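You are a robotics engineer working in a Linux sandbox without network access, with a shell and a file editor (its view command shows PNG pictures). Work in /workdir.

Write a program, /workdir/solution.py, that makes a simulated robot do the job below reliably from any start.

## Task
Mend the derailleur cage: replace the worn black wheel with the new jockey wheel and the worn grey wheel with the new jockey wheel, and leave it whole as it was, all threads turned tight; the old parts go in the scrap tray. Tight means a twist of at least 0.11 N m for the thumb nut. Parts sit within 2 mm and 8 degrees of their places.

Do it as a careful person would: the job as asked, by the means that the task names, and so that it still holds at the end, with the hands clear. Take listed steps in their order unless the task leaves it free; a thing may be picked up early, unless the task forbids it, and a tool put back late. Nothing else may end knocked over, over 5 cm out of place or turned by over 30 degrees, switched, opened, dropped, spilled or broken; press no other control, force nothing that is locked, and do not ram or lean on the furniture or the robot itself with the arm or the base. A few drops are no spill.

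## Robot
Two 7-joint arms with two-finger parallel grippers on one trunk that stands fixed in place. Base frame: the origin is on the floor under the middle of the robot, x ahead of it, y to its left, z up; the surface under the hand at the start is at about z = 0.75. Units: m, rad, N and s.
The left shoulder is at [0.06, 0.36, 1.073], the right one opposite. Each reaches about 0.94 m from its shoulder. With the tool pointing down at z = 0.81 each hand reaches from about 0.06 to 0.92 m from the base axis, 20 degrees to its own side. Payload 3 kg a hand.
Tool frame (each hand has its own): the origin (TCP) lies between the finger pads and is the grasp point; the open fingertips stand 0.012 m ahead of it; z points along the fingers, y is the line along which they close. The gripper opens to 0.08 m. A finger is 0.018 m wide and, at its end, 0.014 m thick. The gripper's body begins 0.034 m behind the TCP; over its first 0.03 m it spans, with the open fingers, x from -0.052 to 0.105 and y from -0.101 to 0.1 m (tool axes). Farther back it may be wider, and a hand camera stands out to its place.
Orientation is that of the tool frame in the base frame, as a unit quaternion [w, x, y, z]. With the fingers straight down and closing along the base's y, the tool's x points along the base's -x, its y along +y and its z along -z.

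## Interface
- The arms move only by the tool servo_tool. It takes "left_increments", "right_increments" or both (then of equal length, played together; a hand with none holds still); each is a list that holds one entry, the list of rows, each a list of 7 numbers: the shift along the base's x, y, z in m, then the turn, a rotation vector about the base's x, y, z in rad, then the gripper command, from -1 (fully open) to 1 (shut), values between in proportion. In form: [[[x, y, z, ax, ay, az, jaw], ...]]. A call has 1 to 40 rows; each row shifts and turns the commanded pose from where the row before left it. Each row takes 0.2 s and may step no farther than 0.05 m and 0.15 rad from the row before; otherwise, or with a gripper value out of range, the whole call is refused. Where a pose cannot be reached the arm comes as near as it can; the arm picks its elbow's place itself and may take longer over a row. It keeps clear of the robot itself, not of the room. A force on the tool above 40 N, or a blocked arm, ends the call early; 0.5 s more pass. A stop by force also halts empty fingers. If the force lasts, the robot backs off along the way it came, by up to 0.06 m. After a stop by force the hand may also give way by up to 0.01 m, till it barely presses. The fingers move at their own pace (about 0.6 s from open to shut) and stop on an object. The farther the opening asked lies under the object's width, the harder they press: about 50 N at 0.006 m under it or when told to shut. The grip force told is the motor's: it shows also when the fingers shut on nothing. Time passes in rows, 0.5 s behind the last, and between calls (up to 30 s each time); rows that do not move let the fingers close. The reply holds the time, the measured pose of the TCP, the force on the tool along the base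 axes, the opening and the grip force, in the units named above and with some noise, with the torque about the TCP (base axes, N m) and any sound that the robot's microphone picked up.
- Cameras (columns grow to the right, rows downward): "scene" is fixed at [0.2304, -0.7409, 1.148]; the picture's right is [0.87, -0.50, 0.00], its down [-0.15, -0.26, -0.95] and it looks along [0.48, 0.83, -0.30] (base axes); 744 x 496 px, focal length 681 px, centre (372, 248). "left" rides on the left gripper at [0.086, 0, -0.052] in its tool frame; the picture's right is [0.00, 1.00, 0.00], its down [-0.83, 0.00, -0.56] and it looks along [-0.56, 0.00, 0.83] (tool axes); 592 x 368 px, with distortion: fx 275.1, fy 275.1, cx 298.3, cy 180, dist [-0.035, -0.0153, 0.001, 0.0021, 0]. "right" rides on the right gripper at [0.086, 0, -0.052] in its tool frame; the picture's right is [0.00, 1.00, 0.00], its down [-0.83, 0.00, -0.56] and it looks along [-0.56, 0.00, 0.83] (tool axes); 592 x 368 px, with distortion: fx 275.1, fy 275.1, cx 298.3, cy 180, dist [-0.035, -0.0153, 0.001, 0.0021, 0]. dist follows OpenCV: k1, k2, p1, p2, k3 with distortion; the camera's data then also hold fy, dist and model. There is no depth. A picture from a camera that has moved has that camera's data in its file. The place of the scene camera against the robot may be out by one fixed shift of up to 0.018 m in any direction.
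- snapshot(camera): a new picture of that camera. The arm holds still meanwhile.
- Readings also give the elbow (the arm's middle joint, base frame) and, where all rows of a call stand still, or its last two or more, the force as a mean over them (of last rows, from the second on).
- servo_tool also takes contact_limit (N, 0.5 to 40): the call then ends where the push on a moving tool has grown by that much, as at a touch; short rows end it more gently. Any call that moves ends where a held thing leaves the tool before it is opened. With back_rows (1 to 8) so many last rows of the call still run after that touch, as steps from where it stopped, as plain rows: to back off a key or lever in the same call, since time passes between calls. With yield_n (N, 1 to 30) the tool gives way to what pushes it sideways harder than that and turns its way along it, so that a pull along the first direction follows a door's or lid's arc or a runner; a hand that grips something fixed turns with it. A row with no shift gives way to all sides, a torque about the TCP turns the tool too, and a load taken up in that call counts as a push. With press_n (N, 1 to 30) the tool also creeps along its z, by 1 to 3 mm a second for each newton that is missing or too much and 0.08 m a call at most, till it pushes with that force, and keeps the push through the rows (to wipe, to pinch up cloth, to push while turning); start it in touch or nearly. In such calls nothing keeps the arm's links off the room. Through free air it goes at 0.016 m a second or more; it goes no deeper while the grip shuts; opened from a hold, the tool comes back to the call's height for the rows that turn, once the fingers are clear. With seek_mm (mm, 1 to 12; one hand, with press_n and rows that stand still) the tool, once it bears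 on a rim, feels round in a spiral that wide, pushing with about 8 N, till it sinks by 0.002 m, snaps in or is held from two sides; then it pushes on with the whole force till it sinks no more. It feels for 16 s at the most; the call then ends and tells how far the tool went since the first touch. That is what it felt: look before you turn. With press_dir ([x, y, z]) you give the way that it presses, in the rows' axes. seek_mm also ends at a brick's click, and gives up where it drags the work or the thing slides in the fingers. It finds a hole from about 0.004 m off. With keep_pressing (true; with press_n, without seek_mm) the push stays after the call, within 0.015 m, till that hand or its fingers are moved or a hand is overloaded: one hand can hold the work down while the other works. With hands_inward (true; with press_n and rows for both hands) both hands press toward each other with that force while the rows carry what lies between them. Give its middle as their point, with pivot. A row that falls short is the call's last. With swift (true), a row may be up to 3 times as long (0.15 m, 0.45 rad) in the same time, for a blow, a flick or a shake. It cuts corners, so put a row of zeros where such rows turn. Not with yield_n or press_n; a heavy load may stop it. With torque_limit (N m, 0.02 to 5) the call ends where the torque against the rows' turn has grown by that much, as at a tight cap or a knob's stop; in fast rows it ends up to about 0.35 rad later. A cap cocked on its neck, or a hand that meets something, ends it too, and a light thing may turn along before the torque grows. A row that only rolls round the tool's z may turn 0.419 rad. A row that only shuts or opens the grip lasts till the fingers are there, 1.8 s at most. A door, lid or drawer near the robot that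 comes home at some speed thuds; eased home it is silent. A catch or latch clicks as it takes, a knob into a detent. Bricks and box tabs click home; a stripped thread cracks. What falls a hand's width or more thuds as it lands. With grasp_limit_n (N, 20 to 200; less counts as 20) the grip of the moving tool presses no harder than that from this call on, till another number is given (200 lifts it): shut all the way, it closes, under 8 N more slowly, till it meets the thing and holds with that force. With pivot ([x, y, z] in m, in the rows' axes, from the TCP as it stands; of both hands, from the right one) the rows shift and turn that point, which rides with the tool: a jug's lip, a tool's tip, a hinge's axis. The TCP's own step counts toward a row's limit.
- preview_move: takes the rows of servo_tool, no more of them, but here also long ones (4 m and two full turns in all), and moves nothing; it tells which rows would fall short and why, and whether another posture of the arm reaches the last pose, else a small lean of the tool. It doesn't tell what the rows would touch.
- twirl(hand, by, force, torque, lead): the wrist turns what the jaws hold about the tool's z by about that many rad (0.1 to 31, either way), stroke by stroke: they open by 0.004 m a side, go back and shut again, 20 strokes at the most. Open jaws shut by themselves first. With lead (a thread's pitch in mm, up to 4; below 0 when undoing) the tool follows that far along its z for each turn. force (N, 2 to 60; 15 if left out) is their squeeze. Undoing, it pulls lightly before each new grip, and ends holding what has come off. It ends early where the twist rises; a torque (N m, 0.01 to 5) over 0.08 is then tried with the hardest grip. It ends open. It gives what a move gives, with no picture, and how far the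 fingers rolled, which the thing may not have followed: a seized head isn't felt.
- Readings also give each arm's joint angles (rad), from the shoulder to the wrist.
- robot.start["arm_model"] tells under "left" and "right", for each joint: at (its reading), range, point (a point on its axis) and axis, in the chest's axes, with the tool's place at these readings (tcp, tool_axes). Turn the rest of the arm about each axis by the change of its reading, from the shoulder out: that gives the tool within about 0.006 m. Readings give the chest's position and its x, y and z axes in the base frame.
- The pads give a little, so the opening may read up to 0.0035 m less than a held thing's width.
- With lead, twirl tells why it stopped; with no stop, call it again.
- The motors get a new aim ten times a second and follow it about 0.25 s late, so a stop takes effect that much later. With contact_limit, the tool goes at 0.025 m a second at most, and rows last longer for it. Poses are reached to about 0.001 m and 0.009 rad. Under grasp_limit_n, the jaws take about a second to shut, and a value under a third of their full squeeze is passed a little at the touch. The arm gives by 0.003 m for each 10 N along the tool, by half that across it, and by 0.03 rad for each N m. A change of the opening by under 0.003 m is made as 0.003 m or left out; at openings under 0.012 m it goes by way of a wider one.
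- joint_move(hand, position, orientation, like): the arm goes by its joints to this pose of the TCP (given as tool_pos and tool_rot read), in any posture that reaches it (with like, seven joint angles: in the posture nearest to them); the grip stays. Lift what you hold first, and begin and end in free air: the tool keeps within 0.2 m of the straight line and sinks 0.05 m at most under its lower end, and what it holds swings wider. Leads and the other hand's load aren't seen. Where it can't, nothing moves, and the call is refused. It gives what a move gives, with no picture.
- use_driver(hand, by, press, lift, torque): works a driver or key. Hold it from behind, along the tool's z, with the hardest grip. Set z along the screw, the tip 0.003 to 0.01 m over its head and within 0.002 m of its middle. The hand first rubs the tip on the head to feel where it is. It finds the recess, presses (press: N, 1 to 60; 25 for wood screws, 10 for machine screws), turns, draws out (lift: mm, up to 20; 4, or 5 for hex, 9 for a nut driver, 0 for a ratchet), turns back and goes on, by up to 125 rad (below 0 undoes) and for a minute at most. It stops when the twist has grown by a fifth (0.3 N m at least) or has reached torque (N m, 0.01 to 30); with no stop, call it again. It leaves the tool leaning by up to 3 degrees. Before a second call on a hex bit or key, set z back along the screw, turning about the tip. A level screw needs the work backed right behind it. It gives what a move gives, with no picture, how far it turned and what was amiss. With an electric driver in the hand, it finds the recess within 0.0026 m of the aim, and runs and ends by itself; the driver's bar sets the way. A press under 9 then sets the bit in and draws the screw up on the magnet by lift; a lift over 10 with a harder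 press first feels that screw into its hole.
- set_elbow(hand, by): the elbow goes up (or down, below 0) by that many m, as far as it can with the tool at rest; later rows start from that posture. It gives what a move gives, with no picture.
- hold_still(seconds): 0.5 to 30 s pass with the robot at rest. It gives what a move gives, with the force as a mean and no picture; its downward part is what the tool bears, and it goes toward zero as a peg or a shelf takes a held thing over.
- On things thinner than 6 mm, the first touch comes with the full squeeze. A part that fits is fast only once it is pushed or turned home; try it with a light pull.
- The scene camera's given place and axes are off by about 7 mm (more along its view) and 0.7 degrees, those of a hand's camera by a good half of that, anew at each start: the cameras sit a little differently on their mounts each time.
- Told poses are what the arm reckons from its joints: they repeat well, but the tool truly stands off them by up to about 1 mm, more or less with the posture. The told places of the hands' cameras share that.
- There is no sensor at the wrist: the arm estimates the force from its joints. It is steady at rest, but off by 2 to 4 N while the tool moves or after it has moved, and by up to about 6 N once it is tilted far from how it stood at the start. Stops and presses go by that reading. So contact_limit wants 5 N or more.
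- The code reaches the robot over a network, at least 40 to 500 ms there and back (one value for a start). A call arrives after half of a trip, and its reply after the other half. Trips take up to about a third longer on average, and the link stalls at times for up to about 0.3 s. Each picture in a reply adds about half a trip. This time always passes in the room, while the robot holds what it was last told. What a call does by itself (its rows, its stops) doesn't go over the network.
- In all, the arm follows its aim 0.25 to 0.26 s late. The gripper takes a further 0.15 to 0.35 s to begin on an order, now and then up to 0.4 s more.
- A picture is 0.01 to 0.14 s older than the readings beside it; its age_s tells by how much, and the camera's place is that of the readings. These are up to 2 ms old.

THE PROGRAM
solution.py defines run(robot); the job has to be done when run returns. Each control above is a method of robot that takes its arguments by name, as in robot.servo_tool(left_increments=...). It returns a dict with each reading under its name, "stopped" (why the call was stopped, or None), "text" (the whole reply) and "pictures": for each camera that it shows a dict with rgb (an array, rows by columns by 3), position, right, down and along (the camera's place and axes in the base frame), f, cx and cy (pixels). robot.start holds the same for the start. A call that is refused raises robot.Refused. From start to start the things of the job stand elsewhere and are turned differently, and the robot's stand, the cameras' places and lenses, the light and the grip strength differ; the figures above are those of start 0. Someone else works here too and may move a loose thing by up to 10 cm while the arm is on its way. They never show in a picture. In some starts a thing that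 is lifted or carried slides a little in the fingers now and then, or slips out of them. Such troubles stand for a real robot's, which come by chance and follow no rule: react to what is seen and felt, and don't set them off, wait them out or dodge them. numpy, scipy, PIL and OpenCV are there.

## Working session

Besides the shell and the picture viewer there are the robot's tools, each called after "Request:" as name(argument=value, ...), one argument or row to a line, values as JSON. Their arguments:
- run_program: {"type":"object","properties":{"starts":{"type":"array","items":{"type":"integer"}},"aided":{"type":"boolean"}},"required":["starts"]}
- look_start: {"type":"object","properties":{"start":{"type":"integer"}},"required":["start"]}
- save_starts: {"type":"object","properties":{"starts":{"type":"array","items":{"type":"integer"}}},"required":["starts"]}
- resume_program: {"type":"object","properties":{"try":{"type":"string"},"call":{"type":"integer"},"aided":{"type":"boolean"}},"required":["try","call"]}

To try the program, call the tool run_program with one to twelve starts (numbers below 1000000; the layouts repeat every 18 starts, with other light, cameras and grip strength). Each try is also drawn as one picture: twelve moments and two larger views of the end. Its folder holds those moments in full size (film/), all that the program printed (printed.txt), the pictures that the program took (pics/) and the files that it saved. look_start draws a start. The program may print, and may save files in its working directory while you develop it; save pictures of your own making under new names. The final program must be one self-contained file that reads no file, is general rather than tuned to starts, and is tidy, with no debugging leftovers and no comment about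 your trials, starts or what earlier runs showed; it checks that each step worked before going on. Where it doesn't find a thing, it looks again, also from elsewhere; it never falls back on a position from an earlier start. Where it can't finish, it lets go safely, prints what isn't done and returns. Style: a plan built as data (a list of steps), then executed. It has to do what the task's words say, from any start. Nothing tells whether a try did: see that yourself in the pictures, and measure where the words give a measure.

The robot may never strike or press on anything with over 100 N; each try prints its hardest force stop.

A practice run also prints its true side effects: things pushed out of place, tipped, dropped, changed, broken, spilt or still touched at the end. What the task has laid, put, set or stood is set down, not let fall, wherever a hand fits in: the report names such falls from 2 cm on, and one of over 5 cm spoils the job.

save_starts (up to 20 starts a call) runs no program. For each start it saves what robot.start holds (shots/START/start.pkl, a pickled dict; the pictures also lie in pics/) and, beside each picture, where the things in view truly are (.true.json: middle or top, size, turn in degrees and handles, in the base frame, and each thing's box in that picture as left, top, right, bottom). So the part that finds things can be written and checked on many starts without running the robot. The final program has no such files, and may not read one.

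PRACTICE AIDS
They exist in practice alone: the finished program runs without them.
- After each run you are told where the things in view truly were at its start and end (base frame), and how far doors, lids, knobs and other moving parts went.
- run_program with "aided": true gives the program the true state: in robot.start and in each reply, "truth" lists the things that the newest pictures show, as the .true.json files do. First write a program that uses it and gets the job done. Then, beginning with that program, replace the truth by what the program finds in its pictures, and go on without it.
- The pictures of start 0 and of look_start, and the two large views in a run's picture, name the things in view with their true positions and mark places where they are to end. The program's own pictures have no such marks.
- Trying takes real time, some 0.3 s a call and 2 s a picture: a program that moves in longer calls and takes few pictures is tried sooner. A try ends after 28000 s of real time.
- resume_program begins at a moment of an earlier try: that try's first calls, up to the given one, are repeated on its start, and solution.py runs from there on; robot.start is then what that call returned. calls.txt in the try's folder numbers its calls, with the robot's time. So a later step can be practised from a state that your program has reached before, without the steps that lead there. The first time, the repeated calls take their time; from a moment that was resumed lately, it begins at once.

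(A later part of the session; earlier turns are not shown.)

```bash
cd /workdir && ls && wc -l src/*.py dev/*.py && cat build.sh summ.sh seg.sh && cat src/10_model.py src/20_see.py
```

```text
__pycache__
build.sh
collect.py
data.py
dev
edit.py
fake.py
g0.py
g1.py
g2.py
g3.py
g4.py
g5.py
g6.py
g7.py
geom_old.py
holds.py
lay.py
mont.py
pics
replay.py
runs
seg.sh
shots
show.py
solution.py
src
start0
summ.sh
t1.py
t10.py
t11.py
t12.py
t13.py
t14.py
t15.py
t16.py
t17.py
t18.py
t2.py
t3.py
t4.py
t5.py
t6.py
t7.py
t8.py
t9.py
tmp
vis0.py
xlib.py
  262 src/10_model.py
  188 src/20_see.py
  155 src/25_scene.py
  168 src/30_hand.py
  442 src/40_job.py
  121 dev/shim.py
 1336 total
#!/bin/sh
# build.sh [dev]
cd /workdir
if [ "$1" = dev ]; then cat src/*.py dev/shim.py > solution.py; else cat src/*.py > solution.py; fi
python -c "import ast;ast.parse(open('solution.py').read())" && wc -l solution.py
#!/bin/sh
# summ.sh RUNPREFIX : the notable lines of each log
cd /workdir
for d in runs/$1*; do echo "--- $d $(tail -1 $d/log.txt | cut -c1-40)"; python - $d <<'P'
import sys,re
step=''; last=None; nip=None
for l in open(sys.argv[1]+'/log.txt'):
    l=l.rstrip()
    if l.startswith('  #'): n=l.split()[0]
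    if l.startswith('=='): step=l[3:]
    show=None
    if l.startswith('!!') and 'mended' not in l or 'FAILED' in l or 'SLID' in l or 'set_elbow' in l or 'joint_move' in l or 'REFUSED' in l or 'Error' in l: show=re.sub(r'\(true yaw[^)]*\)','',l)[:150]
    elif 'seek_mm' in l: show='seek '+re.search(r'-> (\[.*?\])',l)[1]+(l.split('hand): ')[-1][:40] if 'STOP' in l else ' timeout')
    elif 'STOP' in l and 'changed by as much' not in l and 'twirl' not in l: show=l.split('STOP')[1][:140]
    elif 'sound' in l: show=l[l.index('sound'):][:100]
    elif 'after twirl' in l: nip=eval(l[13:])
    elif nip and ' find ' in l and 'nut' in l and 'true yaw' in l:
        p=[float(x) for x in re.search(r'\[(.*?)\]',l)[1].split()]; y=min(nip,key=lambda t:(t[0][0]-p[0])**2+(t[0][1]-p[1])**2)[1]
        print('   nip',round((y-float(re.search(r'true yaw(\S+)',l)[1])+180)%360-180),'deg'); nip=None
    elif (m:=re.search(r'(find|hold) .*ERR\[(.*?)\]',l)) and 'board' not in l and max(abs(float(x)) for x in m[2].split())>2.2 and int(n[1:])>22: show=re.sub(r'\(true yaw[^)]*\)','',l)[:150]
    if show: print('  ',n,show)
P
done
#!/bin/sh
# seg.sh RUN FROM TO
awk -v a=$2 -v b=$3 '/^  #/{n=substr($1,2)+0} n>=a&&n<=b' /workdir/runs/$1/log.txt | sed -E "s/\{'contact_limit': 7\}/CL/; s/stopped in row ([0-9]+) \((left|right) hand\): /r\1 /; s/the force on the tool changed.*/touch/; s/\{'grasp_limit_n': ([0-9]+)\}/G\1/; s/\{'press_n[^}]*\}/SEEK/; s/ Tz[-0-9.]+//; s/ a-?0.00 / /; s/ +/ /g; s/\(true yaw/(/" | cut -c1-${4:-190}
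"""Mends a derailleur cage: nuts and plate off, worn wheels out, new wheels in, plate and nuts back on.

Things are found by fitting their edges in the pictures of the hand cameras, and are looked at again
before every touch. Units are m, rad and N. A thing's own frame has its origin at the middle of its foot.
"""
from dataclasses import dataclass
from typing import NamedTuple

import cv2
import numpy as np
from numpy.linalg import inv, norm
from scipy.spatial.transform import Rotation

TABLE = 0.75


class Hitch(Exception):
    """A step did not work out; it may be tried again."""


# ---------------------------------------------------------------- poses

def pose(position=(0, 0, 0), turn=(0, 0, 0)):
    """A 4 x 4 pose from a position and a rotation vector."""
    m = np.eye(4)
    m[:3, :3] = cv2.Rodrigues(np.array(turn, float))[0]
    m[:3, 3] = position
    return m


def level(x, y, z, yaw=0.0):
    return pose((x, y, z), (0, 0, yaw))


def at_height(m, z):
    return pose((0, 0, z - m[2, 3])) @ m


def raised(m, dz):
    return pose((0, 0, dz)) @ m


def turned_about(point, turn, m):
    return pose(point, turn) @ pose(-point) @ m


def yaw_of(m):
    return float(np.arctan2(-m[0, 1], m[1, 1]))


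def tilt_of(m):
    return float(np.arccos(min(1.0, abs(m[2, 2]))))


def turn_of(m):
    return Rotation.from_matrix(m[:3, :3]).as_rotvec()


def carry(m, points):
    return np.asarray(points, float) @ m[:3, :3].T + m[:3, 3]


def apart(a, b):
    """The level distance between two poses."""
    return float(norm(a[:2, 3] - b[:2, 3]))


def wrap(angle, period=2 * np.pi):
    return (angle + period / 2) % period - period / 2


def grid(xs, ys, zs):
    return np.array([(x, y, z) for x in xs for y in ys for z in zs], float)


# ---------------------------------------------------------------- shapes

def contour(corners, step):
    """Rows (x, y, normal x, normal y) at even steps along a closed anticlockwise line."""
    line = np.vstack([corners, corners[:1]])
    length = np.r_[0, np.cumsum(norm(np.diff(line, axis=0), axis=1))]
    at = np.linspace(0, length[-1], max(10, int(length[-1] / step)), endpoint=False)
    points = np.c_[np.interp(at, length, line[:, 0]), np.interp(at, length, line[:, 1])]
    along = np.roll(points, -1, 0) - np.roll(points, 1, 0)
    return np.c_[points, along[:, ::-1] * (1, -1) / norm(along, axis=1, keepdims=True)]


def arc(radius, x=0.0, y=0.0, begin=0.0, end=2 * np.pi):
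    angle = np.linspace(begin, end, 221)
    return np.c_[x + radius * np.cos(angle), y + radius * np.sin(angle)]


def circle(radius, x=0.0):
    return contour(arc(radius, x), 0.0012)


def rectangle(length, width, corner):
    x, y = length / 2 - corner, width / 2 - corner
    half = np.vstack([arc(corner, x, y, 0, np.pi / 2), arc(corner, -x, y, np.pi / 2, np.pi)])
    return contour(np.vstack([half, -half]), 0.004)


def cog(root, tip, sharpness):
    phase = np.abs(wrap(np.linspace(0, 2 * TEETH, 221), 2))
    return contour(arc(root + (tip - root) * phase ** sharpness), 0.0015)


def bone():
    half = np.vstack([arc(0.0135, STUD, 0, -np.pi / 2, np.pi / 2), arc(0.062, 0, 0.06975, -1.147, -1.995)])
    return contour(np.vstack([half, -half]), 0.002)


def rim(line, z, tint=(0, 0, 0), side=0):
    """Edge points: position, normal, the side they show on (1 near, -1 far), the colour step to the inside."""
    one = np.ones((len(line), 1))
    return np.hstack([line[:, :2], one * z, line[:, 2:], one * 0, one * side, one * tint])


def silhouette(line, foot, top, tint=(0, 0, 0)):
    return np.vstack([rim(line, foot, tint, 1), rim(line, top, tint, -1)])


def disc(u, v, radius, top):
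    return u, v, radius, radius, radius, top


def outside(solids, points):
    """The level distance of points (n x 1 x 3 or n x k x 3) from k upright rounded boxes."""
    x, y, yaw, half_u, half_v, corner, _ = solids.T
    dx, dy = points[..., 0] - x, points[..., 1] - y
    u = np.abs(dx * np.cos(yaw) + dy * np.sin(yaw)) - half_u + corner
    v = np.abs(dy * np.cos(yaw) - dx * np.sin(yaw)) - half_v + corner
    return np.hypot(np.maximum(u, 0), np.maximum(v, 0)) + np.minimum(np.maximum(u, v), 0) - corner


# ---------------------------------------------------------------- the things of the job

TOP = (0, 0, 0, 9, 9, 0, TABLE)     # the table as a solid
STUD = 0.037                # the studs stand this far from the middle of the cage
STUD_TOP = 0.077
WHEEL_SEAT, PLATE_SEAT, NUT_SEAT = 0.0558, 0.0652, 0.0677
NUT_FREE = 0.073            # a nut's foot where it rests on the plain tip of its stud
PITCH = 0.0008
TEETH = 11
ASKEW = 0.12                # a part that is tilted by more does not lie flat

COLOURS = {                 # ranges of log(red / green) and of log(green / blue)
    "green": ((-3.0, -0.17), (-0.05, 0.7)),
    "red": ((0.45, 4.0), (-0.4, 0.35)),
    "wood": ((0.1, 0.45), (0.15, 0.7)),
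    "brass": ((-0.05, 0.7), (0.65, 4.0)),
    "drab": ((-0.17, 0.42), (-0.5, 0.62)),
}
GREENER, REDDER, WARMER = (-1, 1, 0), (1, -1, 0), (0.7, 0, -0.7)


@dataclass(eq=False)
class Kind:
    outline: np.ndarray     # as seen from above
    face: float             # the height at which that outline is sought
    colour: str
    edges: np.ndarray
    period: float           # the least turn that maps it onto itself; 0 if it is round
    solids: list            # (u, v, half length, half width, corner radius, top)
    sure: float             # the share of its edges that a picture must bear out
    plain: float = 0.0      # that share times the fit's firmness, for it to be told from all else on the table
    mark: tuple = None      # a colour and points that show it, to tell one end from the other
    width: float = 0.0      # between the fingers; 0 for what is not picked up
    depth: float = 0.0      # how far the fingertips reach below its middle in a grip

    @property
    def middle(self):
        return 0, 0, self.solids[0][-1] / 2

    @property
    def radius(self):
        return float(norm(self.outline[:, :2], axis=1).max())

    @property
    def sole(self):
        """Points under its rim and half way in."""
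        points = rim(self.outline[::3], 0)[:, :3]
        return np.vstack([points, points / 2])

    @property
    def skin(self):
        """Points that show its colour."""
        return np.vstack([rim(self.outline * 0.75, self.face), rim(self.outline * 0.9, 0.7 * self.face)])[:, :3]

    def solids_at(self, m):
        return [(*carry(m, (u, v, 0))[:2], yaw_of(m), half_u, half_v, corner, m[2, 3] + top)
                for u, v, half_u, half_v, corner, top in self.solids]


def plate_edges(z):
    return np.vstack([rim(bone(), z)] + [rim(circle(0.0022, u), z) for u in (-0.014, 0, 0.014)])


def wheel_kind(teeth, colour, tint):
    edges = np.vstack([silhouette(teeth, 0.0037, 0.0059, tint), rim(circle(0.0103), 0.0094, np.negative(tint)),
                       rim(circle(0.0043), 0.0094)])
    return Kind(teeth, 0.005, colour, edges, 2 * np.pi / TEETH, [disc(0, 0, 0.0243, 0.0094)],
                sure=0.63, width=0.048, depth=0.0077)


BASE, SLAB, RIM = rectangle(0.15, 0.12, 0.001), rectangle(0.1995, 0.2495, 0.001), rectangle(0.1497, 0.1093, 0.009)
CAGE = Kind(
    BASE, 0.011, "green", np.vstack([silhouette(BASE, 0.0035, 0.014, GREENER), plate_edges(WHEEL_SEAT)]), np.pi,
    [(0, 0, 0.075, 0.06, 0, 0.014), (0, 0, 0.0505, 0.0135, 0.0135, WHEEL_SEAT), disc(0.047, 0.043, 0.013, 0.044),
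     disc(-STUD, 0, 0.003, STUD_TOP), disc(STUD, 0, 0.003, STUD_TOP)],
    sure=0.55, plain=85, mark=("green", grid((-0.052, -0.047, -0.042), (-0.048, -0.043, -0.038), (0.014,))))
BOARD = Kind(
    SLAB, 0.006, "wood", silhouette(SLAB, 0.0008, 0.0086, WARMER), np.pi,
    [(0, 0, 0.1, 0.125, 0, 0.009)] + [(u, -0.052, 0.0025, 0.015, 0, 0.021) for u in (-0.0265, 0.0265)]
    + [disc(u, v, 0.007, top) for u in (-0.046, 0.046) for v, top in ((0.008, 0.023), (0.084, 0.0165))],
    sure=0.7, plain=45,
    mark=("red", np.vstack([rim(circle(0.017, u), 0.022)[:, :3] + (0, 0.084, 0) for u in (-0.046, 0.046)])))
TRAY = Kind(
    RIM, 0.016, "red", silhouette(RIM, 0.0015, 0.0273, REDDER), np.pi,
    [(0, 0, 0.075, 0.055, 0, 0.004)] + [(u, 0, 0.002, 0.055, 0, 0.028) for u in (-0.073, 0.073)]
    + [(0, v, 0.075, 0.002, 0, 0.028) for v in (-0.053, 0.053)], sure=0.7, plain=15)
PLATE = Kind(
    bone(), 0.0025, "drab", np.vstack([plate_edges(0.0025), rim(bone(), 0.0, side=1)]), np.pi,
    [(0, 0, 0.0505, 0.0135, 0.0135, 0.0025)], sure=0.65, width=0.017, depth=0.0068)
NUT = Kind(
    circle(0.0087), 0.01, "brass",
    np.vstack([rim(circle(0.0087), 0.01), rim(circle(0.0087), 0.0, side=1), rim(circle(0.0027), 0.01)]),
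    0.0, [disc(0, 0, 0.009, 0.01)], sure=0.7, width=0.017, depth=0.0028)
NEW_WHEEL = wheel_kind(cog(0.0186, 0.0253, 1.8), "red", REDDER)
WORN_WHEEL = wheel_kind(cog(0.0183, 0.0244, 3.7), "drab", (0, 0, 0))


class Thing:
    """What is believed of a thing. Its pose is kept against its host: what it lies on, or a hand."""

    def __init__(self, name, kind, host=None, offset=None):
        self.name, self.kind, self.host, self.offset = name, kind, host, offset

    @property
    def pose(self):
        return self.offset if self.host is None else self.host.pose @ self.offset

    @property
    def middle(self):
        return carry(self.pose, self.kind.middle)

    @property
    def askew(self):
        return tilt_of(self.pose) > ASKEW

    @property
    def known(self):
        return self.offset is not None and (not isinstance(self.host, Thing) or self.host.known)

    @property
    def held(self):
        return self.host is not None and not isinstance(self.host, Thing)

    def place(self, where, host):
        self.host, self.offset = host, where if host is None else inv(host.pose) @ where


# ---------------------------------------------------------------- seeing

class Camera:
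    """A hand camera's colour cast and the error of its told place (shift and turn, in its own axes)."""

    def __init__(self, picture):
        logs = np.log(picture["rgb"].reshape(-1, 3) + 4.0)
        self.white = np.exp(np.median(logs - logs[:, 1:2], axis=0))
        self.error = np.zeros(6)
        self.calibrated = False


class View:
    """A picture of a hand camera, with what the fingers and their load hide in it."""

    def __init__(self, picture, camera, tool, opening, load=None):
        self.picture, self.camera, self.tool = picture, camera, tool
        self.told = pose(picture["position"])
        self.told[:3, :3] = Rotation.from_matrix(
            np.array([picture["right"], picture["down"], picture["along"]]).T).as_matrix()
        self.rgb = cv2.GaussianBlur((picture["rgb"] / camera.white).astype(np.float32), (0, 0), 0.7)
        logs = np.log(cv2.GaussianBlur(self.rgb, (0, 0), 0.7) + 3)
        self.chroma = logs[..., :2] - logs[..., 1:]
        self.matt = (picture["rgb"].min(axis=2) < 215).astype(np.float32)
        self.clear = np.ones(self.rgb.shape[:2], np.float32)
        for side in (-1, 1):
            for corners in (grid((-0.011, 0.011), (-0.001, 0.016), (-0.012, 0.014)),
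                            np.vstack([grid((-0.012, 0.012), (0.002, 0.018), (-0.005,)),
                                       grid((-0.014, 0.014), (0.012, 0.04), (-0.04,))])):
                self.cover(carry(tool, (corners + (0, opening / 2, 0)) * (1, side, 1)))
        if load is not None:
            self.cover(carry(load.pose, load.kind.edges[:, :3] + 0.003 * load.kind.edges[:, 3:6]))

    def cover(self, points):
        cv2.fillConvexPoly(self.clear, cv2.convexHull(self.project(points).astype(np.int32)), 0)

    def eye(self, change=0.0):
        error = self.camera.error + change
        return self.told @ pose(error[:3], error[3:])

    def project(self, points, change=0.0):
        eye, picture = self.eye(change), self.picture
        local = (points - eye[:3, 3]) @ eye[:3, :3]
        depth = np.maximum(local[..., 2], 1e-3)
        x, y = local[..., 0] / depth, local[..., 1] / depth
        k1, k2, p1, p2, k3 = picture.get("dist", (0, 0, 0, 0, 0))
        r2 = np.minimum(x * x + y * y, 2.0)
        radial = 1 + r2 * (k1 + r2 * (k2 + r2 * k3))
        u = x * radial + 2 * p1 * x * y + p2 * (r2 + 2 * x * x)
        v = y * radial + p1 * (r2 + 2 * y * y) + 2 * p2 * x * y
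        pixels = np.stack([picture["cx"] + picture["f"] * u, picture["cy"] + picture.get("fy", picture["f"]) * v], -1)
        return np.clip(pixels, -2e3, 2e3)

    @staticmethod
    def sample(image, pixels):
        table = pixels.reshape(len(pixels), -1, 2).astype(np.float32)
        values = cv2.remap(image, table[..., 0], table[..., 1], cv2.INTER_LINEAR)
        return values.reshape(pixels.shape[:-1] + image.shape[2:])

    def painted(self, colour):
        low, high = np.array(COLOURS[colour]).T
        return ((self.chroma > low) & (self.chroma < high)).all(axis=2).astype(np.float32)

    def share(self, colour, points):
        """The share of the points in sight, and free of glare, that show the colour."""
        pixels = self.project(points)
        seen = self.sample(self.clear * self.matt, pixels)
        return float(self.sample(self.painted(colour), pixels) @ seen / max(seen.sum(), 0.2 * len(points)))

    def sweep(self, kind, around, reach, count):
        """The likeliest poses in the plane of a pose, by the match of colour and outline seen from above."""
        cell = max(0.0006, kind.radius / 36)
        size, span = int(1.25 * kind.radius / cell) + 4, int(reach / cell) + 1
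        axis = np.arange(-size - span, size + span + 1) * cell
        u, v = np.meshgrid(axis, axis)
        pixels = self.project(carry(around, np.stack([u, v, np.full_like(u, kind.face)], -1)))
        seen = cv2.erode(self.sample(self.clear, pixels), np.ones((5, 5), np.uint8))
        logs = cv2.GaussianBlur(np.log(self.sample(self.rgb, pixels) + 20), (0, 0), 1.0)
        slope = cv2.Sobel(logs, -1, 1, 0) + 1j * cv2.Sobel(logs, -1, 0, 1)
        ridge = (slope ** 2).sum(axis=2)
        ridge /= np.abs(ridge) + 0.15
        features = np.dstack([self.sample(self.painted(kind.colour), pixels), ridge.real, ridge.imag])
        features = (features * seen[..., None]).astype(np.float32)
        yaws = np.linspace(-0.5, 0.5, 1 + int(kind.period * 12), endpoint=False) * kind.period
        scores = np.array([cv2.matchTemplate(features, stencil(kind, yaw, cell, size), cv2.TM_CCORR) for yaw in yaws])
        best, found = scores.max(axis=0), []
        for _ in range(count):
            row, column = np.unravel_index(best.argmax(), best.shape)
            if best[row, column] < 0.2:
                break
            yaw = yaws[scores[:, row, column].argmax()]
            found.append(around @ level((column - span) * cell, (row - span) * cell, 0, yaw))
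            cv2.circle(best, (int(column), int(row)), size // 2, 0, -1)
        return found

    def in_sight(self, edges, where, solids):
        points, eye = carry(where, edges[:, :3]), self.eye()[:3, 3]
        rays = eye - points
        facing = np.sign((rays * (edges[:, 3:6] @ where[:3, :3].T)).sum(axis=1))
        free = self.sample(cv2.erode(self.clear, np.ones((5, 5), np.uint8), borderValue=0), self.project(points)) > 0.9
        climb = solids[:, 6] - points[:, 2:]
        crossings = points[:, None] + (climb / rays[:, 2:])[..., None] * rays[:, None]
        hidden = ((climb > 0.0015) & (outside(solids, crossings) < 0)).any(axis=1)
        return edges[(edges[:, 6] * facing >= 0) & free & ~hidden]

    def match(self, edges, where, reach):
        """For each edge point: the picture's edge within reach pixels of it, its normal, and the trust in it."""
        points, normals = carry(where, edges[:, :3]), edges[:, 3:6] @ where[:3, :3].T
        pixels = self.project(points)
        along = self.project(points + 1e-4 * np.cross(where[:3, 2], normals)) - pixels
        along /= norm(along, axis=1, keepdims=True) + 1e-12
        across = along[:, ::-1] * (1, -1)
        across *= np.sign(((self.project(points + 1e-4 * normals) - pixels) * across).sum(axis=1))[:, None]
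        steps = np.arange(-reach - 1.5, reach + 1.51, 0.5)
        comb = (pixels[:, None, None] + steps[:, None, None] * across[:, None, None]
                + np.array([[-1.2], [0], [1.2]]) * along[:, None, None])
        profile = self.sample(self.rgb, comb).mean(axis=2)
        rough, tint = reach > 4, edges[:, 7:]
        shades = np.log(profile + 6) if rough else profile
        jump = shades[:, :-2] - shades[:, 2:]
        tinted = tint.any(axis=1)[:, None] | rough
        jump = np.where(tinted, 3 * np.einsum("nsc,nc->ns", jump, tint), norm(jump, axis=2) / 1.7)
        before, peak, after, steps = jump[:, :-2], jump[:, 1:-1], jump[:, 2:], steps[2:-2]
        light = 3.0 if rough else profile.mean(axis=2)[:, 2:-2] + 20
        strength = np.maximum(peak, 0) / light * ((peak >= before) & (peak > after))
        score = strength / (strength + 0.15) * np.exp(-0.5 * (steps / reach) ** 2)
        best = np.arange(len(edges)), score.argmax(axis=1)
        bend = np.minimum(before[best] - 2 * peak[best] + after[best], -1e-6)
        shift = steps[best[1]] + np.clip(0.25 * (before[best] - after[best]) / bend, -0.25, 0.25)
        trust = np.clip((strength[best] - 0.02) / 0.06, 0, 1)
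        return pixels + shift[:, None] * across, across, trust


def stencil(kind, yaw, cell, size):
    """What the sweep's features look like round a thing: its colour inside only, ridges along its edges."""
    turned = level(0, 0, 0, yaw)
    inside = np.zeros((2 * size + 1, 2 * size + 1), np.float32)
    corners = carry(turned, rim(kind.outline, 0)[:, :3])[:, :2] / cell + size
    cv2.fillPoly(inside, [np.round(corners).astype(np.int32)], 1)
    around = cv2.dilate(inside, cv2.getStructuringElement(cv2.MORPH_ELLIPSE, (11, 11))) - inside
    edges = kind.edges[np.abs(kind.edges[:, 2] - kind.face) < 0.001]
    columns, rows = np.round(carry(turned, edges[:, :3])[:, :2] / cell + size).astype(int).T
    ridge = np.zeros(inside.shape, complex)
    np.add.at(ridge, (rows, columns), np.exp(2j * (yaw + np.arctan2(edges[:, 4], edges[:, 3]))) / max(len(edges), 1))
    return np.dstack([inside / inside.sum() - around / around.sum(), ridge.real, ridge.imag]).astype(np.float32)


class Fit(NamedTuple):
    pose: np.ndarray
    camera: np.ndarray      # the change of the camera's error
    agreement: float        # the share of the edge points in sight that lie on an edge of the picture
    firmness: float         # how many of those pin it down in its weakest direction


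def fit(sights, start, spread, reaches):
    """Fits a pose to (view, edges in sight) pairs.

    The spread tells how far it may be off: shift and turn in level axes that follow the tool's heading,
    then the same for the camera.
    """
    frame = level(*start[:3, 3], yaw_of(sights[0][0].tool))
    local, spread = inv(frame) @ start, np.r_[spread, np.zeros(12 - len(spread))]
    basis = np.diag(spread)[spread > 0]
    x = np.zeros(len(basis))

    def placed(x):
        change = x @ basis
        return frame @ pose(change[:3], change[3:6]) @ local, change[6:]

    def misses(x):
        where, change = placed(x)
        return np.concatenate([((view.project(carry(where, edges[:, :3]), change) - found) * across).sum(axis=1)
                               for (view, edges), (found, across, _) in zip(sights, matches)])

    for reach in reaches:
        matches = [view.match(edges, placed(x)[0], reach) for view, edges in sights]
        trust = np.concatenate([match[2] for match in matches])
        for _ in range(3):
            miss = misses(x)
            slopes = np.array([misses(x + step) - miss for step in 1e-3 * np.eye(len(x))]) / 1e-3
            weight = 150 * len(sights) / len(miss) * trust / (1 + (4 * miss / reach) ** 2)
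            x = x - np.linalg.solve(slopes * weight @ slopes.T + np.eye(len(x)), slopes @ (weight * miss) + x)
    extent = norm(np.vstack([edges[:, :2] for _, edges in sights]), axis=1)
    agree = (np.abs(misses(x)) < 1.0 + 6 * extent) & (trust > 0.3)
    normals = np.vstack([edges[:, 3:5] for _, edges in sights])[agree]
    return Fit(*placed(x), float(agree.mean()), float(np.linalg.eigvalsh(normals.T @ normals)[0]))
```

```bash
cd /workdir && cat src/25_scene.py src/30_hand.py
```

```text
# ---------------------------------------------------------------- keeping track of the things

FLAT = (0.005, 0.005, 0, 0, 0, 0.1)         # spreads for a fit
FREE = (0.005, 0.005, 0.004, 0.05, 0.05, 0.1)
ROUGH = (0.02, 0.02, 0.004, 0.01, 0.01, 0.2)
HELD = (0, 0.001, 0.002, 0.02, 0.05, 0.05)
SLID = (0.002, 0.001, 0.002, 0.02, 0.05, 0.05)
LENS = (0.004, 0.004, 0.004, 0.007, 0.007, 0.007)
ON_ITS_SIDE = [level(0, 0, NUT.radius, yaw) @ pose(turn=(0, np.pi / 2, 0)) @ inv(pose(NUT.middle))
               for yaw in np.arange(12) * np.pi / 6]
WIDE, CLOSE = (12, 6), (4, 3, 2, 2)         # how far a fit looks for edges, round by round, in pixels


class Scene:
    """The things of the job and where they are believed to lie."""

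    def __init__(self, things):
        self.things = {thing.name: thing for thing in things}

    def __getitem__(self, name):
        return self.things[name]

    def resting(self):
        return [thing for thing in self.things.values() if thing.known and not thing.held]

    def solids(self, but):
        return np.array([TOP] + [solid for thing in self.resting() if thing is not but
                                 for solid in thing.kind.solids_at(thing.pose)])

    def ground(self, thing, points, wider=0.0):
        """The height of the highest top under some points of a part, of those wider than given."""
        solids = self.solids(but=thing)
        under = (outside(solids, np.reshape(points, (-1, 1, 3))) < 0).any(axis=0)
        return solids[under & (2 * solids[:, 3:5].min(axis=1) > wider), 6].max()

    def taken(self, thing, where):
        """Tells whether something else fills the room of a part at a pose."""
        solids, points = self.solids(but=thing), carry(where, thing.kind.sole)[:, None]
        sunk = (outside(solids, points) < -0.002) & (solids[:, 6] > points[..., 2] + 0.005)
        twin = any(other.kind is thing.kind and norm((other.pose - where)[:3, 3]) < 0.015
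                   for other in self.resting() if other is not thing)
        return bool(thing.kind.width) and (twin or sunk.any(axis=1).mean() > 0.3)

    def sight(self, view, thing, where):
        """The edges that a view would show of a thing at a pose. The cage counts as one with its parts."""
        if thing.held:
            return view.in_sight(thing.kind.edges, where, np.array([TOP]))
        riders = {thing: np.eye(4)} | {part: part.offset for part in self.things.values() if part.host is thing}
        poses = {other: other.pose for other in self.resting()} | {part: where @ m for part, m in riders.items()}
        seen = []
        for part in riders if thing.kind is CAGE else [thing]:
            solids = [TOP] + [solid for other, m in poses.items() if other is not part or part.kind is CAGE
                              for solid in other.kind.solids_at(m)]
            edges, m = view.in_sight(part.kind.edges, poses[part], np.array(solids)), riders[part]
            seen.append(np.c_[carry(m, edges[:, :3]), edges[:, 3:6] @ m[:3, :3].T, edges[:, 6:]])
        return np.vstack(seen)

    def measure(self, thing, views, guess, spread, stages=(WIDE, CLOSE)):
        """Fits a thing from a guess, stage by stage; with a spread for it, the camera too."""
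        for reaches in stages:
            sights = [(view, edges) for view in views if len(edges := self.sight(view, thing, guess)) >= 12]
            if not sights:
                return Fit(guess, np.zeros(6), 0.0, 0.0)
            found = fit(sights, guess, spread, reaches)
            guess = found.pose
            views[0].camera.error += found.camera
        return found

    def credit(self, thing, views, found):
        """How well a fit is borne out, or 0. Away from where the thing was expected, more proof is asked."""
        kind, where = thing.kind, found.pose
        if thing.known and norm((where - thing.pose)[:3, 3]) < 0.0025:
            return found.agreement * (found.agreement >= 0.8 * kind.sure and found.firmness >= 8)
        if found.agreement < kind.sure or found.firmness < 8 or self.taken(thing, where):
            return 0.0
        return found.agreement * any(view.share(kind.colour, carry(where, kind.skin)) >= 0.3 for view in views)

    def likeliest(self, thing, views, guesses):
        fits = [self.measure(thing, views, guess, FREE if thing.kind.width else FLAT, stages)
                for guess in guesses for stages in ((CLOSE,), (WIDE, CLOSE))]
        credits = [self.credit(thing, views, found) for found in fits]
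        return fits[np.argmax(credits)].pose if any(credits) else None

    def strays(self, thing, views, reach):
        """Guesses at a thing that has left its place: a part may lie on anything that is flat enough."""
        kind, believed = thing.kind, thing.pose
        middle, heights = level(*believed[:2, 3], 0, yaw_of(believed)), {round(believed[2, 3], 3)}
        if kind.width:
            heights |= {round(top, 3) for *_, half_v, _, top in self.solids(but=thing) if half_v > 0.01}
        guesses = [m for view in views for z in heights for m in view.sweep(kind, at_height(middle, z), reach, 3)
                   if not self.taken(thing, m) and z < self.ground(thing, carry(m, kind.sole)) + 0.012]
        return guesses + [m @ roll for m in guesses for roll in ON_ITS_SIDE if kind is NUT]

    def locate(self, thing, views, reach):
        """Brings a thing's pose up to date, if the views show it at its place or within reach of it."""
        believed = thing.pose
        found = self.likeliest(thing, views, [believed] + views[-1].sweep(thing.kind, believed, 0.008, 2))
        if found is None and reach:
            found = self.likeliest(thing, views, self.strays(thing, views, reach))
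        if found is None:
            return False
        if thing.kind.width and tilt_of(found) < ASKEW:
            found = level(*found[:3, 3], yaw_of(found))
            for z in (believed[2, 3], self.ground(thing, carry(found, thing.kind.sole))):
                if abs(found[2, 3] - z) < 0.002:
                    found = self.measure(thing, views, at_height(found, z), FLAT, (CLOSE,)).pose
                    break
        thing.place(found, thing.host)
        return True

    def find(self, thing, views, reach):
        """Locates what a thing lies on, and then the thing itself."""
        backed = thing.host is None or self.locate(thing.host, views, reach)
        return self.locate(thing, views, reach * backed)

    def discover(self, thing, views):
        """Seeks a thing all over the table, view by view; tells whether it was found."""
        best, shown = thing.kind.plain, None
        for view in views:
            for guess in view.sweep(thing.kind, level(0.62, 0.1, TABLE), 0.55, 3):
                found = self.measure(thing, [view], guess, ROUGH)
                worth = self.credit(thing, [view], found) * found.firmness
                if worth > best:
                    best, shown = worth, found.pose
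        if shown is not None:
            thing.place(level(*shown[:2, 3], TABLE, yaw_of(shown)), None)
            if thing.kind.mark:
                self.orient(thing, views)
        return shown is not None

    def orient(self, thing, views):
        """Tells one end of a thing from the other."""
        colour, points = thing.kind.mark
        ends = [thing.pose, thing.pose @ level(0, 0, 0, np.pi)]
        thing.place(max(ends, key=lambda m: sum(view.share(colour, carry(m, points)) for view in views)), None)

    def check_hold(self, thing, view):
        """Notes how a held part lies in the fingers; tells whether it has kept its place there."""
        believed, kind = thing.pose, thing.kind
        planes = [raised(turned_about(thing.middle, tip * view.tool[:3, 1], believed), rise)
                  for tip in np.linspace(-0.45, 0.45, 7) for rise in (0, -0.003, -0.006)]
        guesses = planes + [guess for plane in planes for guess in view.sweep(kind, plane, 0.014, 1)]
        moved = max((self.measure(thing, [view], guess, SLID, (CLOSE,)) for guess in guesses),
                    key=lambda found: found.agreement - 0.3 * tilt_of(inv(believed) @ found.pose))
        kept = max((self.measure(thing, [view], believed @ level(0, 0, rise, yaw), HELD, (CLOSE,))
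                    for rise in (-0.001, 0.001) for yaw in (-0.06, 0, 0.06)), key=lambda found: found.agreement)
        steady = (kept.agreement > max(0.3, moved.agreement - 0.15) and abs((kept.pose - believed)[2, 3]) < 0.0022
                  and tilt_of(inv(believed) @ kept.pose) < 0.08)
        if steady:
            thing.place(pose((*(kept.pose - believed)[:2, 3], 0)) @ believed, thing.host)
        elif moved.agreement > 0.35:
            thing.place(moved.pose, thing.host)
        return steady


# ---------------------------------------------------------------- moving a hand

DOWN = np.diag([-1.0, 1.0, -1.0, 1.0])      # the tool pointing down, closing along y
TIP = 0.012                                 # the fingertips ahead of the TCP
TWIST = (-3.1, 1.7)                         # how far the wrist rolls, from the camera on the shoulder's side
STRETCH = 0.70                              # the wrist's reach from the shoulder
TRAVEL, HIGH = TABLE + 0.12, TABLE + 0.35   # TCP heights that clear the work, and all else on the table
BODY = grid(np.linspace(-0.052, 0.105, 9), np.linspace(-0.1, 0.1, 11), (-0.034,))


class Link:
    """The robot with its newest readings."""

    def __init__(self, robot):
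        self.robot, self.reading = robot, robot.start

    def call(self, control, **arguments):
        """Runs a control and tells why it stopped early, if it did."""
        try:
            self.reading = getattr(self.robot, control)(**arguments)
        except self.robot.Refused as refusal:
            raise Hitch(f"the robot refused a move: {refusal}")
        return self.reading["stopped"]


class Hand:
    def __init__(self, link, side):
        start = link.reading
        self.link, self.side, self.sign = link, side, 1 if side == "left" else -1
        self.shoulder = start["chest position"] + np.dot(start["arm_model"][side]["point"][0], start["chest axes"])
        self.camera = Camera(start["pictures"][side])
        self.plain_posture = self.read("joint angles")
        self.opening, self.load = 0.08, None

    def read(self, what):
        return self.link.reading[f"{self.side}_{what}"]

    @property
    def pose(self):
        return pose(self.read("tool_pos"), Rotation.from_quat(np.roll(self.read("tool_rot"), -1)).as_rotvec())

    def view(self, picture=None, of_load=False):
        picture = picture or self.link.robot.snapshot(camera=self.side)["pictures"][self.side]
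        return View(picture, self.camera, self.pose, self.read("gripper_width"), None if of_load else self.load)

    # what the arm can reach

    def bearing(self, tool):
        return float(np.arctan2(*(tool[:3, 3] - self.shoulder)[1::-1]))

    def twist(self, tool):
        middle = np.mean(TWIST)
        return wrap(self.sign * (yaw_of(tool) - self.bearing(tool)) - middle) + middle

    def heading(self, tool):
        return self.bearing(tool) + self.sign * self.twist(tool)

    def stretch(self, tool):
        flange, along = tool[:3, 3] - 0.207 * tool[:3, 2] - self.shoulder, tool[:3, 2]
        outward = flange - along * (flange @ along)
        return float(norm(flange - 0.088 * outward / norm(outward)))

    def upright(self, x, y, z, twist=0.0):
        """The pose with the fingers down at a point, or as near to it as the arm reaches with ease."""
        way = np.array([x, y]) - self.shoulder[:2]
        tool = level(*(self.shoulder[:2] + way * min(1.0, (STRETCH + 0.05) / norm(way))), z)
        return tool @ level(0, 0, 0, self.bearing(tool) + self.sign * twist) @ DOWN

    def home(self):
        return self.upright(0.35, self.sign * 0.45, HIGH)

    def wound_up(self):
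        """Tells whether the shoulder has twisted so far that its joints may run into their ends."""
        first, _, third, *_ = self.read("joint angles")
        return max(abs(first), abs(third)) > 1.25

    # moves

    def unwind(self):
        """Brings the arm back to its plain posture, with the tool in free air."""
        self.link.call("set_elbow", hand=self.side, by=0.3)
        if self.wound_up():
            self.link.call("joint_move", hand=self.side, position=list(self.read("tool_pos")),
                           orientation=list(self.read("tool_rot")), like=list(self.plain_posture))

    def play(self, rows, **options):
        """Plays rows of a shift, a turn and an opening; tells why they stopped early, if they did."""
        rows = [[float(value) for value in (*row[:6], 1 - row[6] / 0.04)] for row in rows]
        for first in range(0, len(rows), 40):
            before = self.pose
            stopped = self.link.call("servo_tool", **{f"{self.side}_increments": [rows[first:first + 40]]}, **options)
            if self.load and self.read("gripper_width") < 0.004:
                lost, self.load = self.load, None
                lost.place(level(*(before + self.pose)[:2, 3] / 2, TABLE), None)
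                raise Hitch(f"the {lost.name} has left the fingers")
            if stopped:
                return stopped

    def path(self, poses, step=0.035):
        """Rows from where the tool stands through these poses, with the wrist inside its range."""
        rows, start = [], self.pose
        for end in poses:
            shift, spin = end[:3, 3] - start[:3, 3], self.heading(end) - self.heading(start)
            tip = turn_of(inv(level(0, 0, 0, spin) @ start) @ end)
            count = int(max(norm(shift) / step, (abs(spin) + norm(tip)) / 0.135)) + 1
            turned = [level(0, 0, 0, spin * t) @ start @ pose(turn=tip * t) for t in np.linspace(0, 1, count + 1)]
            rows += [(*shift / count, *turn_of(b @ inv(a)), self.opening) for a, b in zip(turned, turned[1:])]
            start = end
        return rows

    def glide(self, *poses):
        stopped = self.play(self.path(poses) + [self.rest()])
        if stopped or norm((self.pose - poses[-1])[:3, 3]) > 0.015:
            raise Hitch(f"the {self.side} hand did not arrive: {stopped or 'it fell short'}")

    def settle(self, target, within=0.0004):
        """Takes out what the last move left over."""
        for _ in range(3):
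            if apart(self.pose, target) < within and abs((self.pose - target)[2, 3]) < 2 * within:
                break
            self.glide(target)

    def feel(self, height, step=0.002):
        """Goes straight up or down to a height, but stops at a touch; tells whether it got there."""
        while True:
            way = height - self.pose[2, 3]
            count = int(abs(way) / step) + 1
            stopped = self.play([self.rest(way / count)] * count, contact_limit=7)
            left = abs(height - self.pose[2, 3])
            if not stopped or left < 0.002:
                return True
            if abs(way) - left < 0.002:
                return False

    def seek(self):
        """Feels round for a hole or stud under the load; tells whether it sank."""
        return bool(self.play([self.rest()] * 3, press_n=6, seek_mm=4, press_dir=[0, 0, -1]))

    def rest(self, rise=0.0):
        return 0, 0, rise, 0, 0, 0, self.opening

    def roll(self, angle):
        """Rows that roll the upright tool anticlockwise, as seen from above."""
        count = int(abs(angle) / 0.4) + 1
        return [(*np.zeros(3), *-self.pose[:3, 2] * angle / count, self.opening)] * count

    def open(self, opening):
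        self.opening = opening
        self.play([self.rest()])

    def shut(self, thing, force=200):
        self.opening = 0.0
        self.play([self.rest()], grasp_limit_n=force)
        if abs(self.read("gripper_width") - thing.kind.width + 0.0005) > 0.003:
            raise Hitch(f"the fingers did not close on the {thing.name}")

    def take_up(self, thing):
        """Notes a thing as held: the fingers centre it between them."""
        thing.place(thing.pose, self)
        thing.offset[1, 3] -= carry(thing.offset, thing.kind.middle)[1]
        self.load = thing

    def hull(self, tool, opening):
        """Points on the fingers and on the gripper's body."""
        sides = opening / 2 + np.array([0, 0.007, 0.014])
        return carry(tool, np.vstack([grid((-0.009, 0, 0.009), np.r_[sides, -sides], (TIP,)), BODY]))
```

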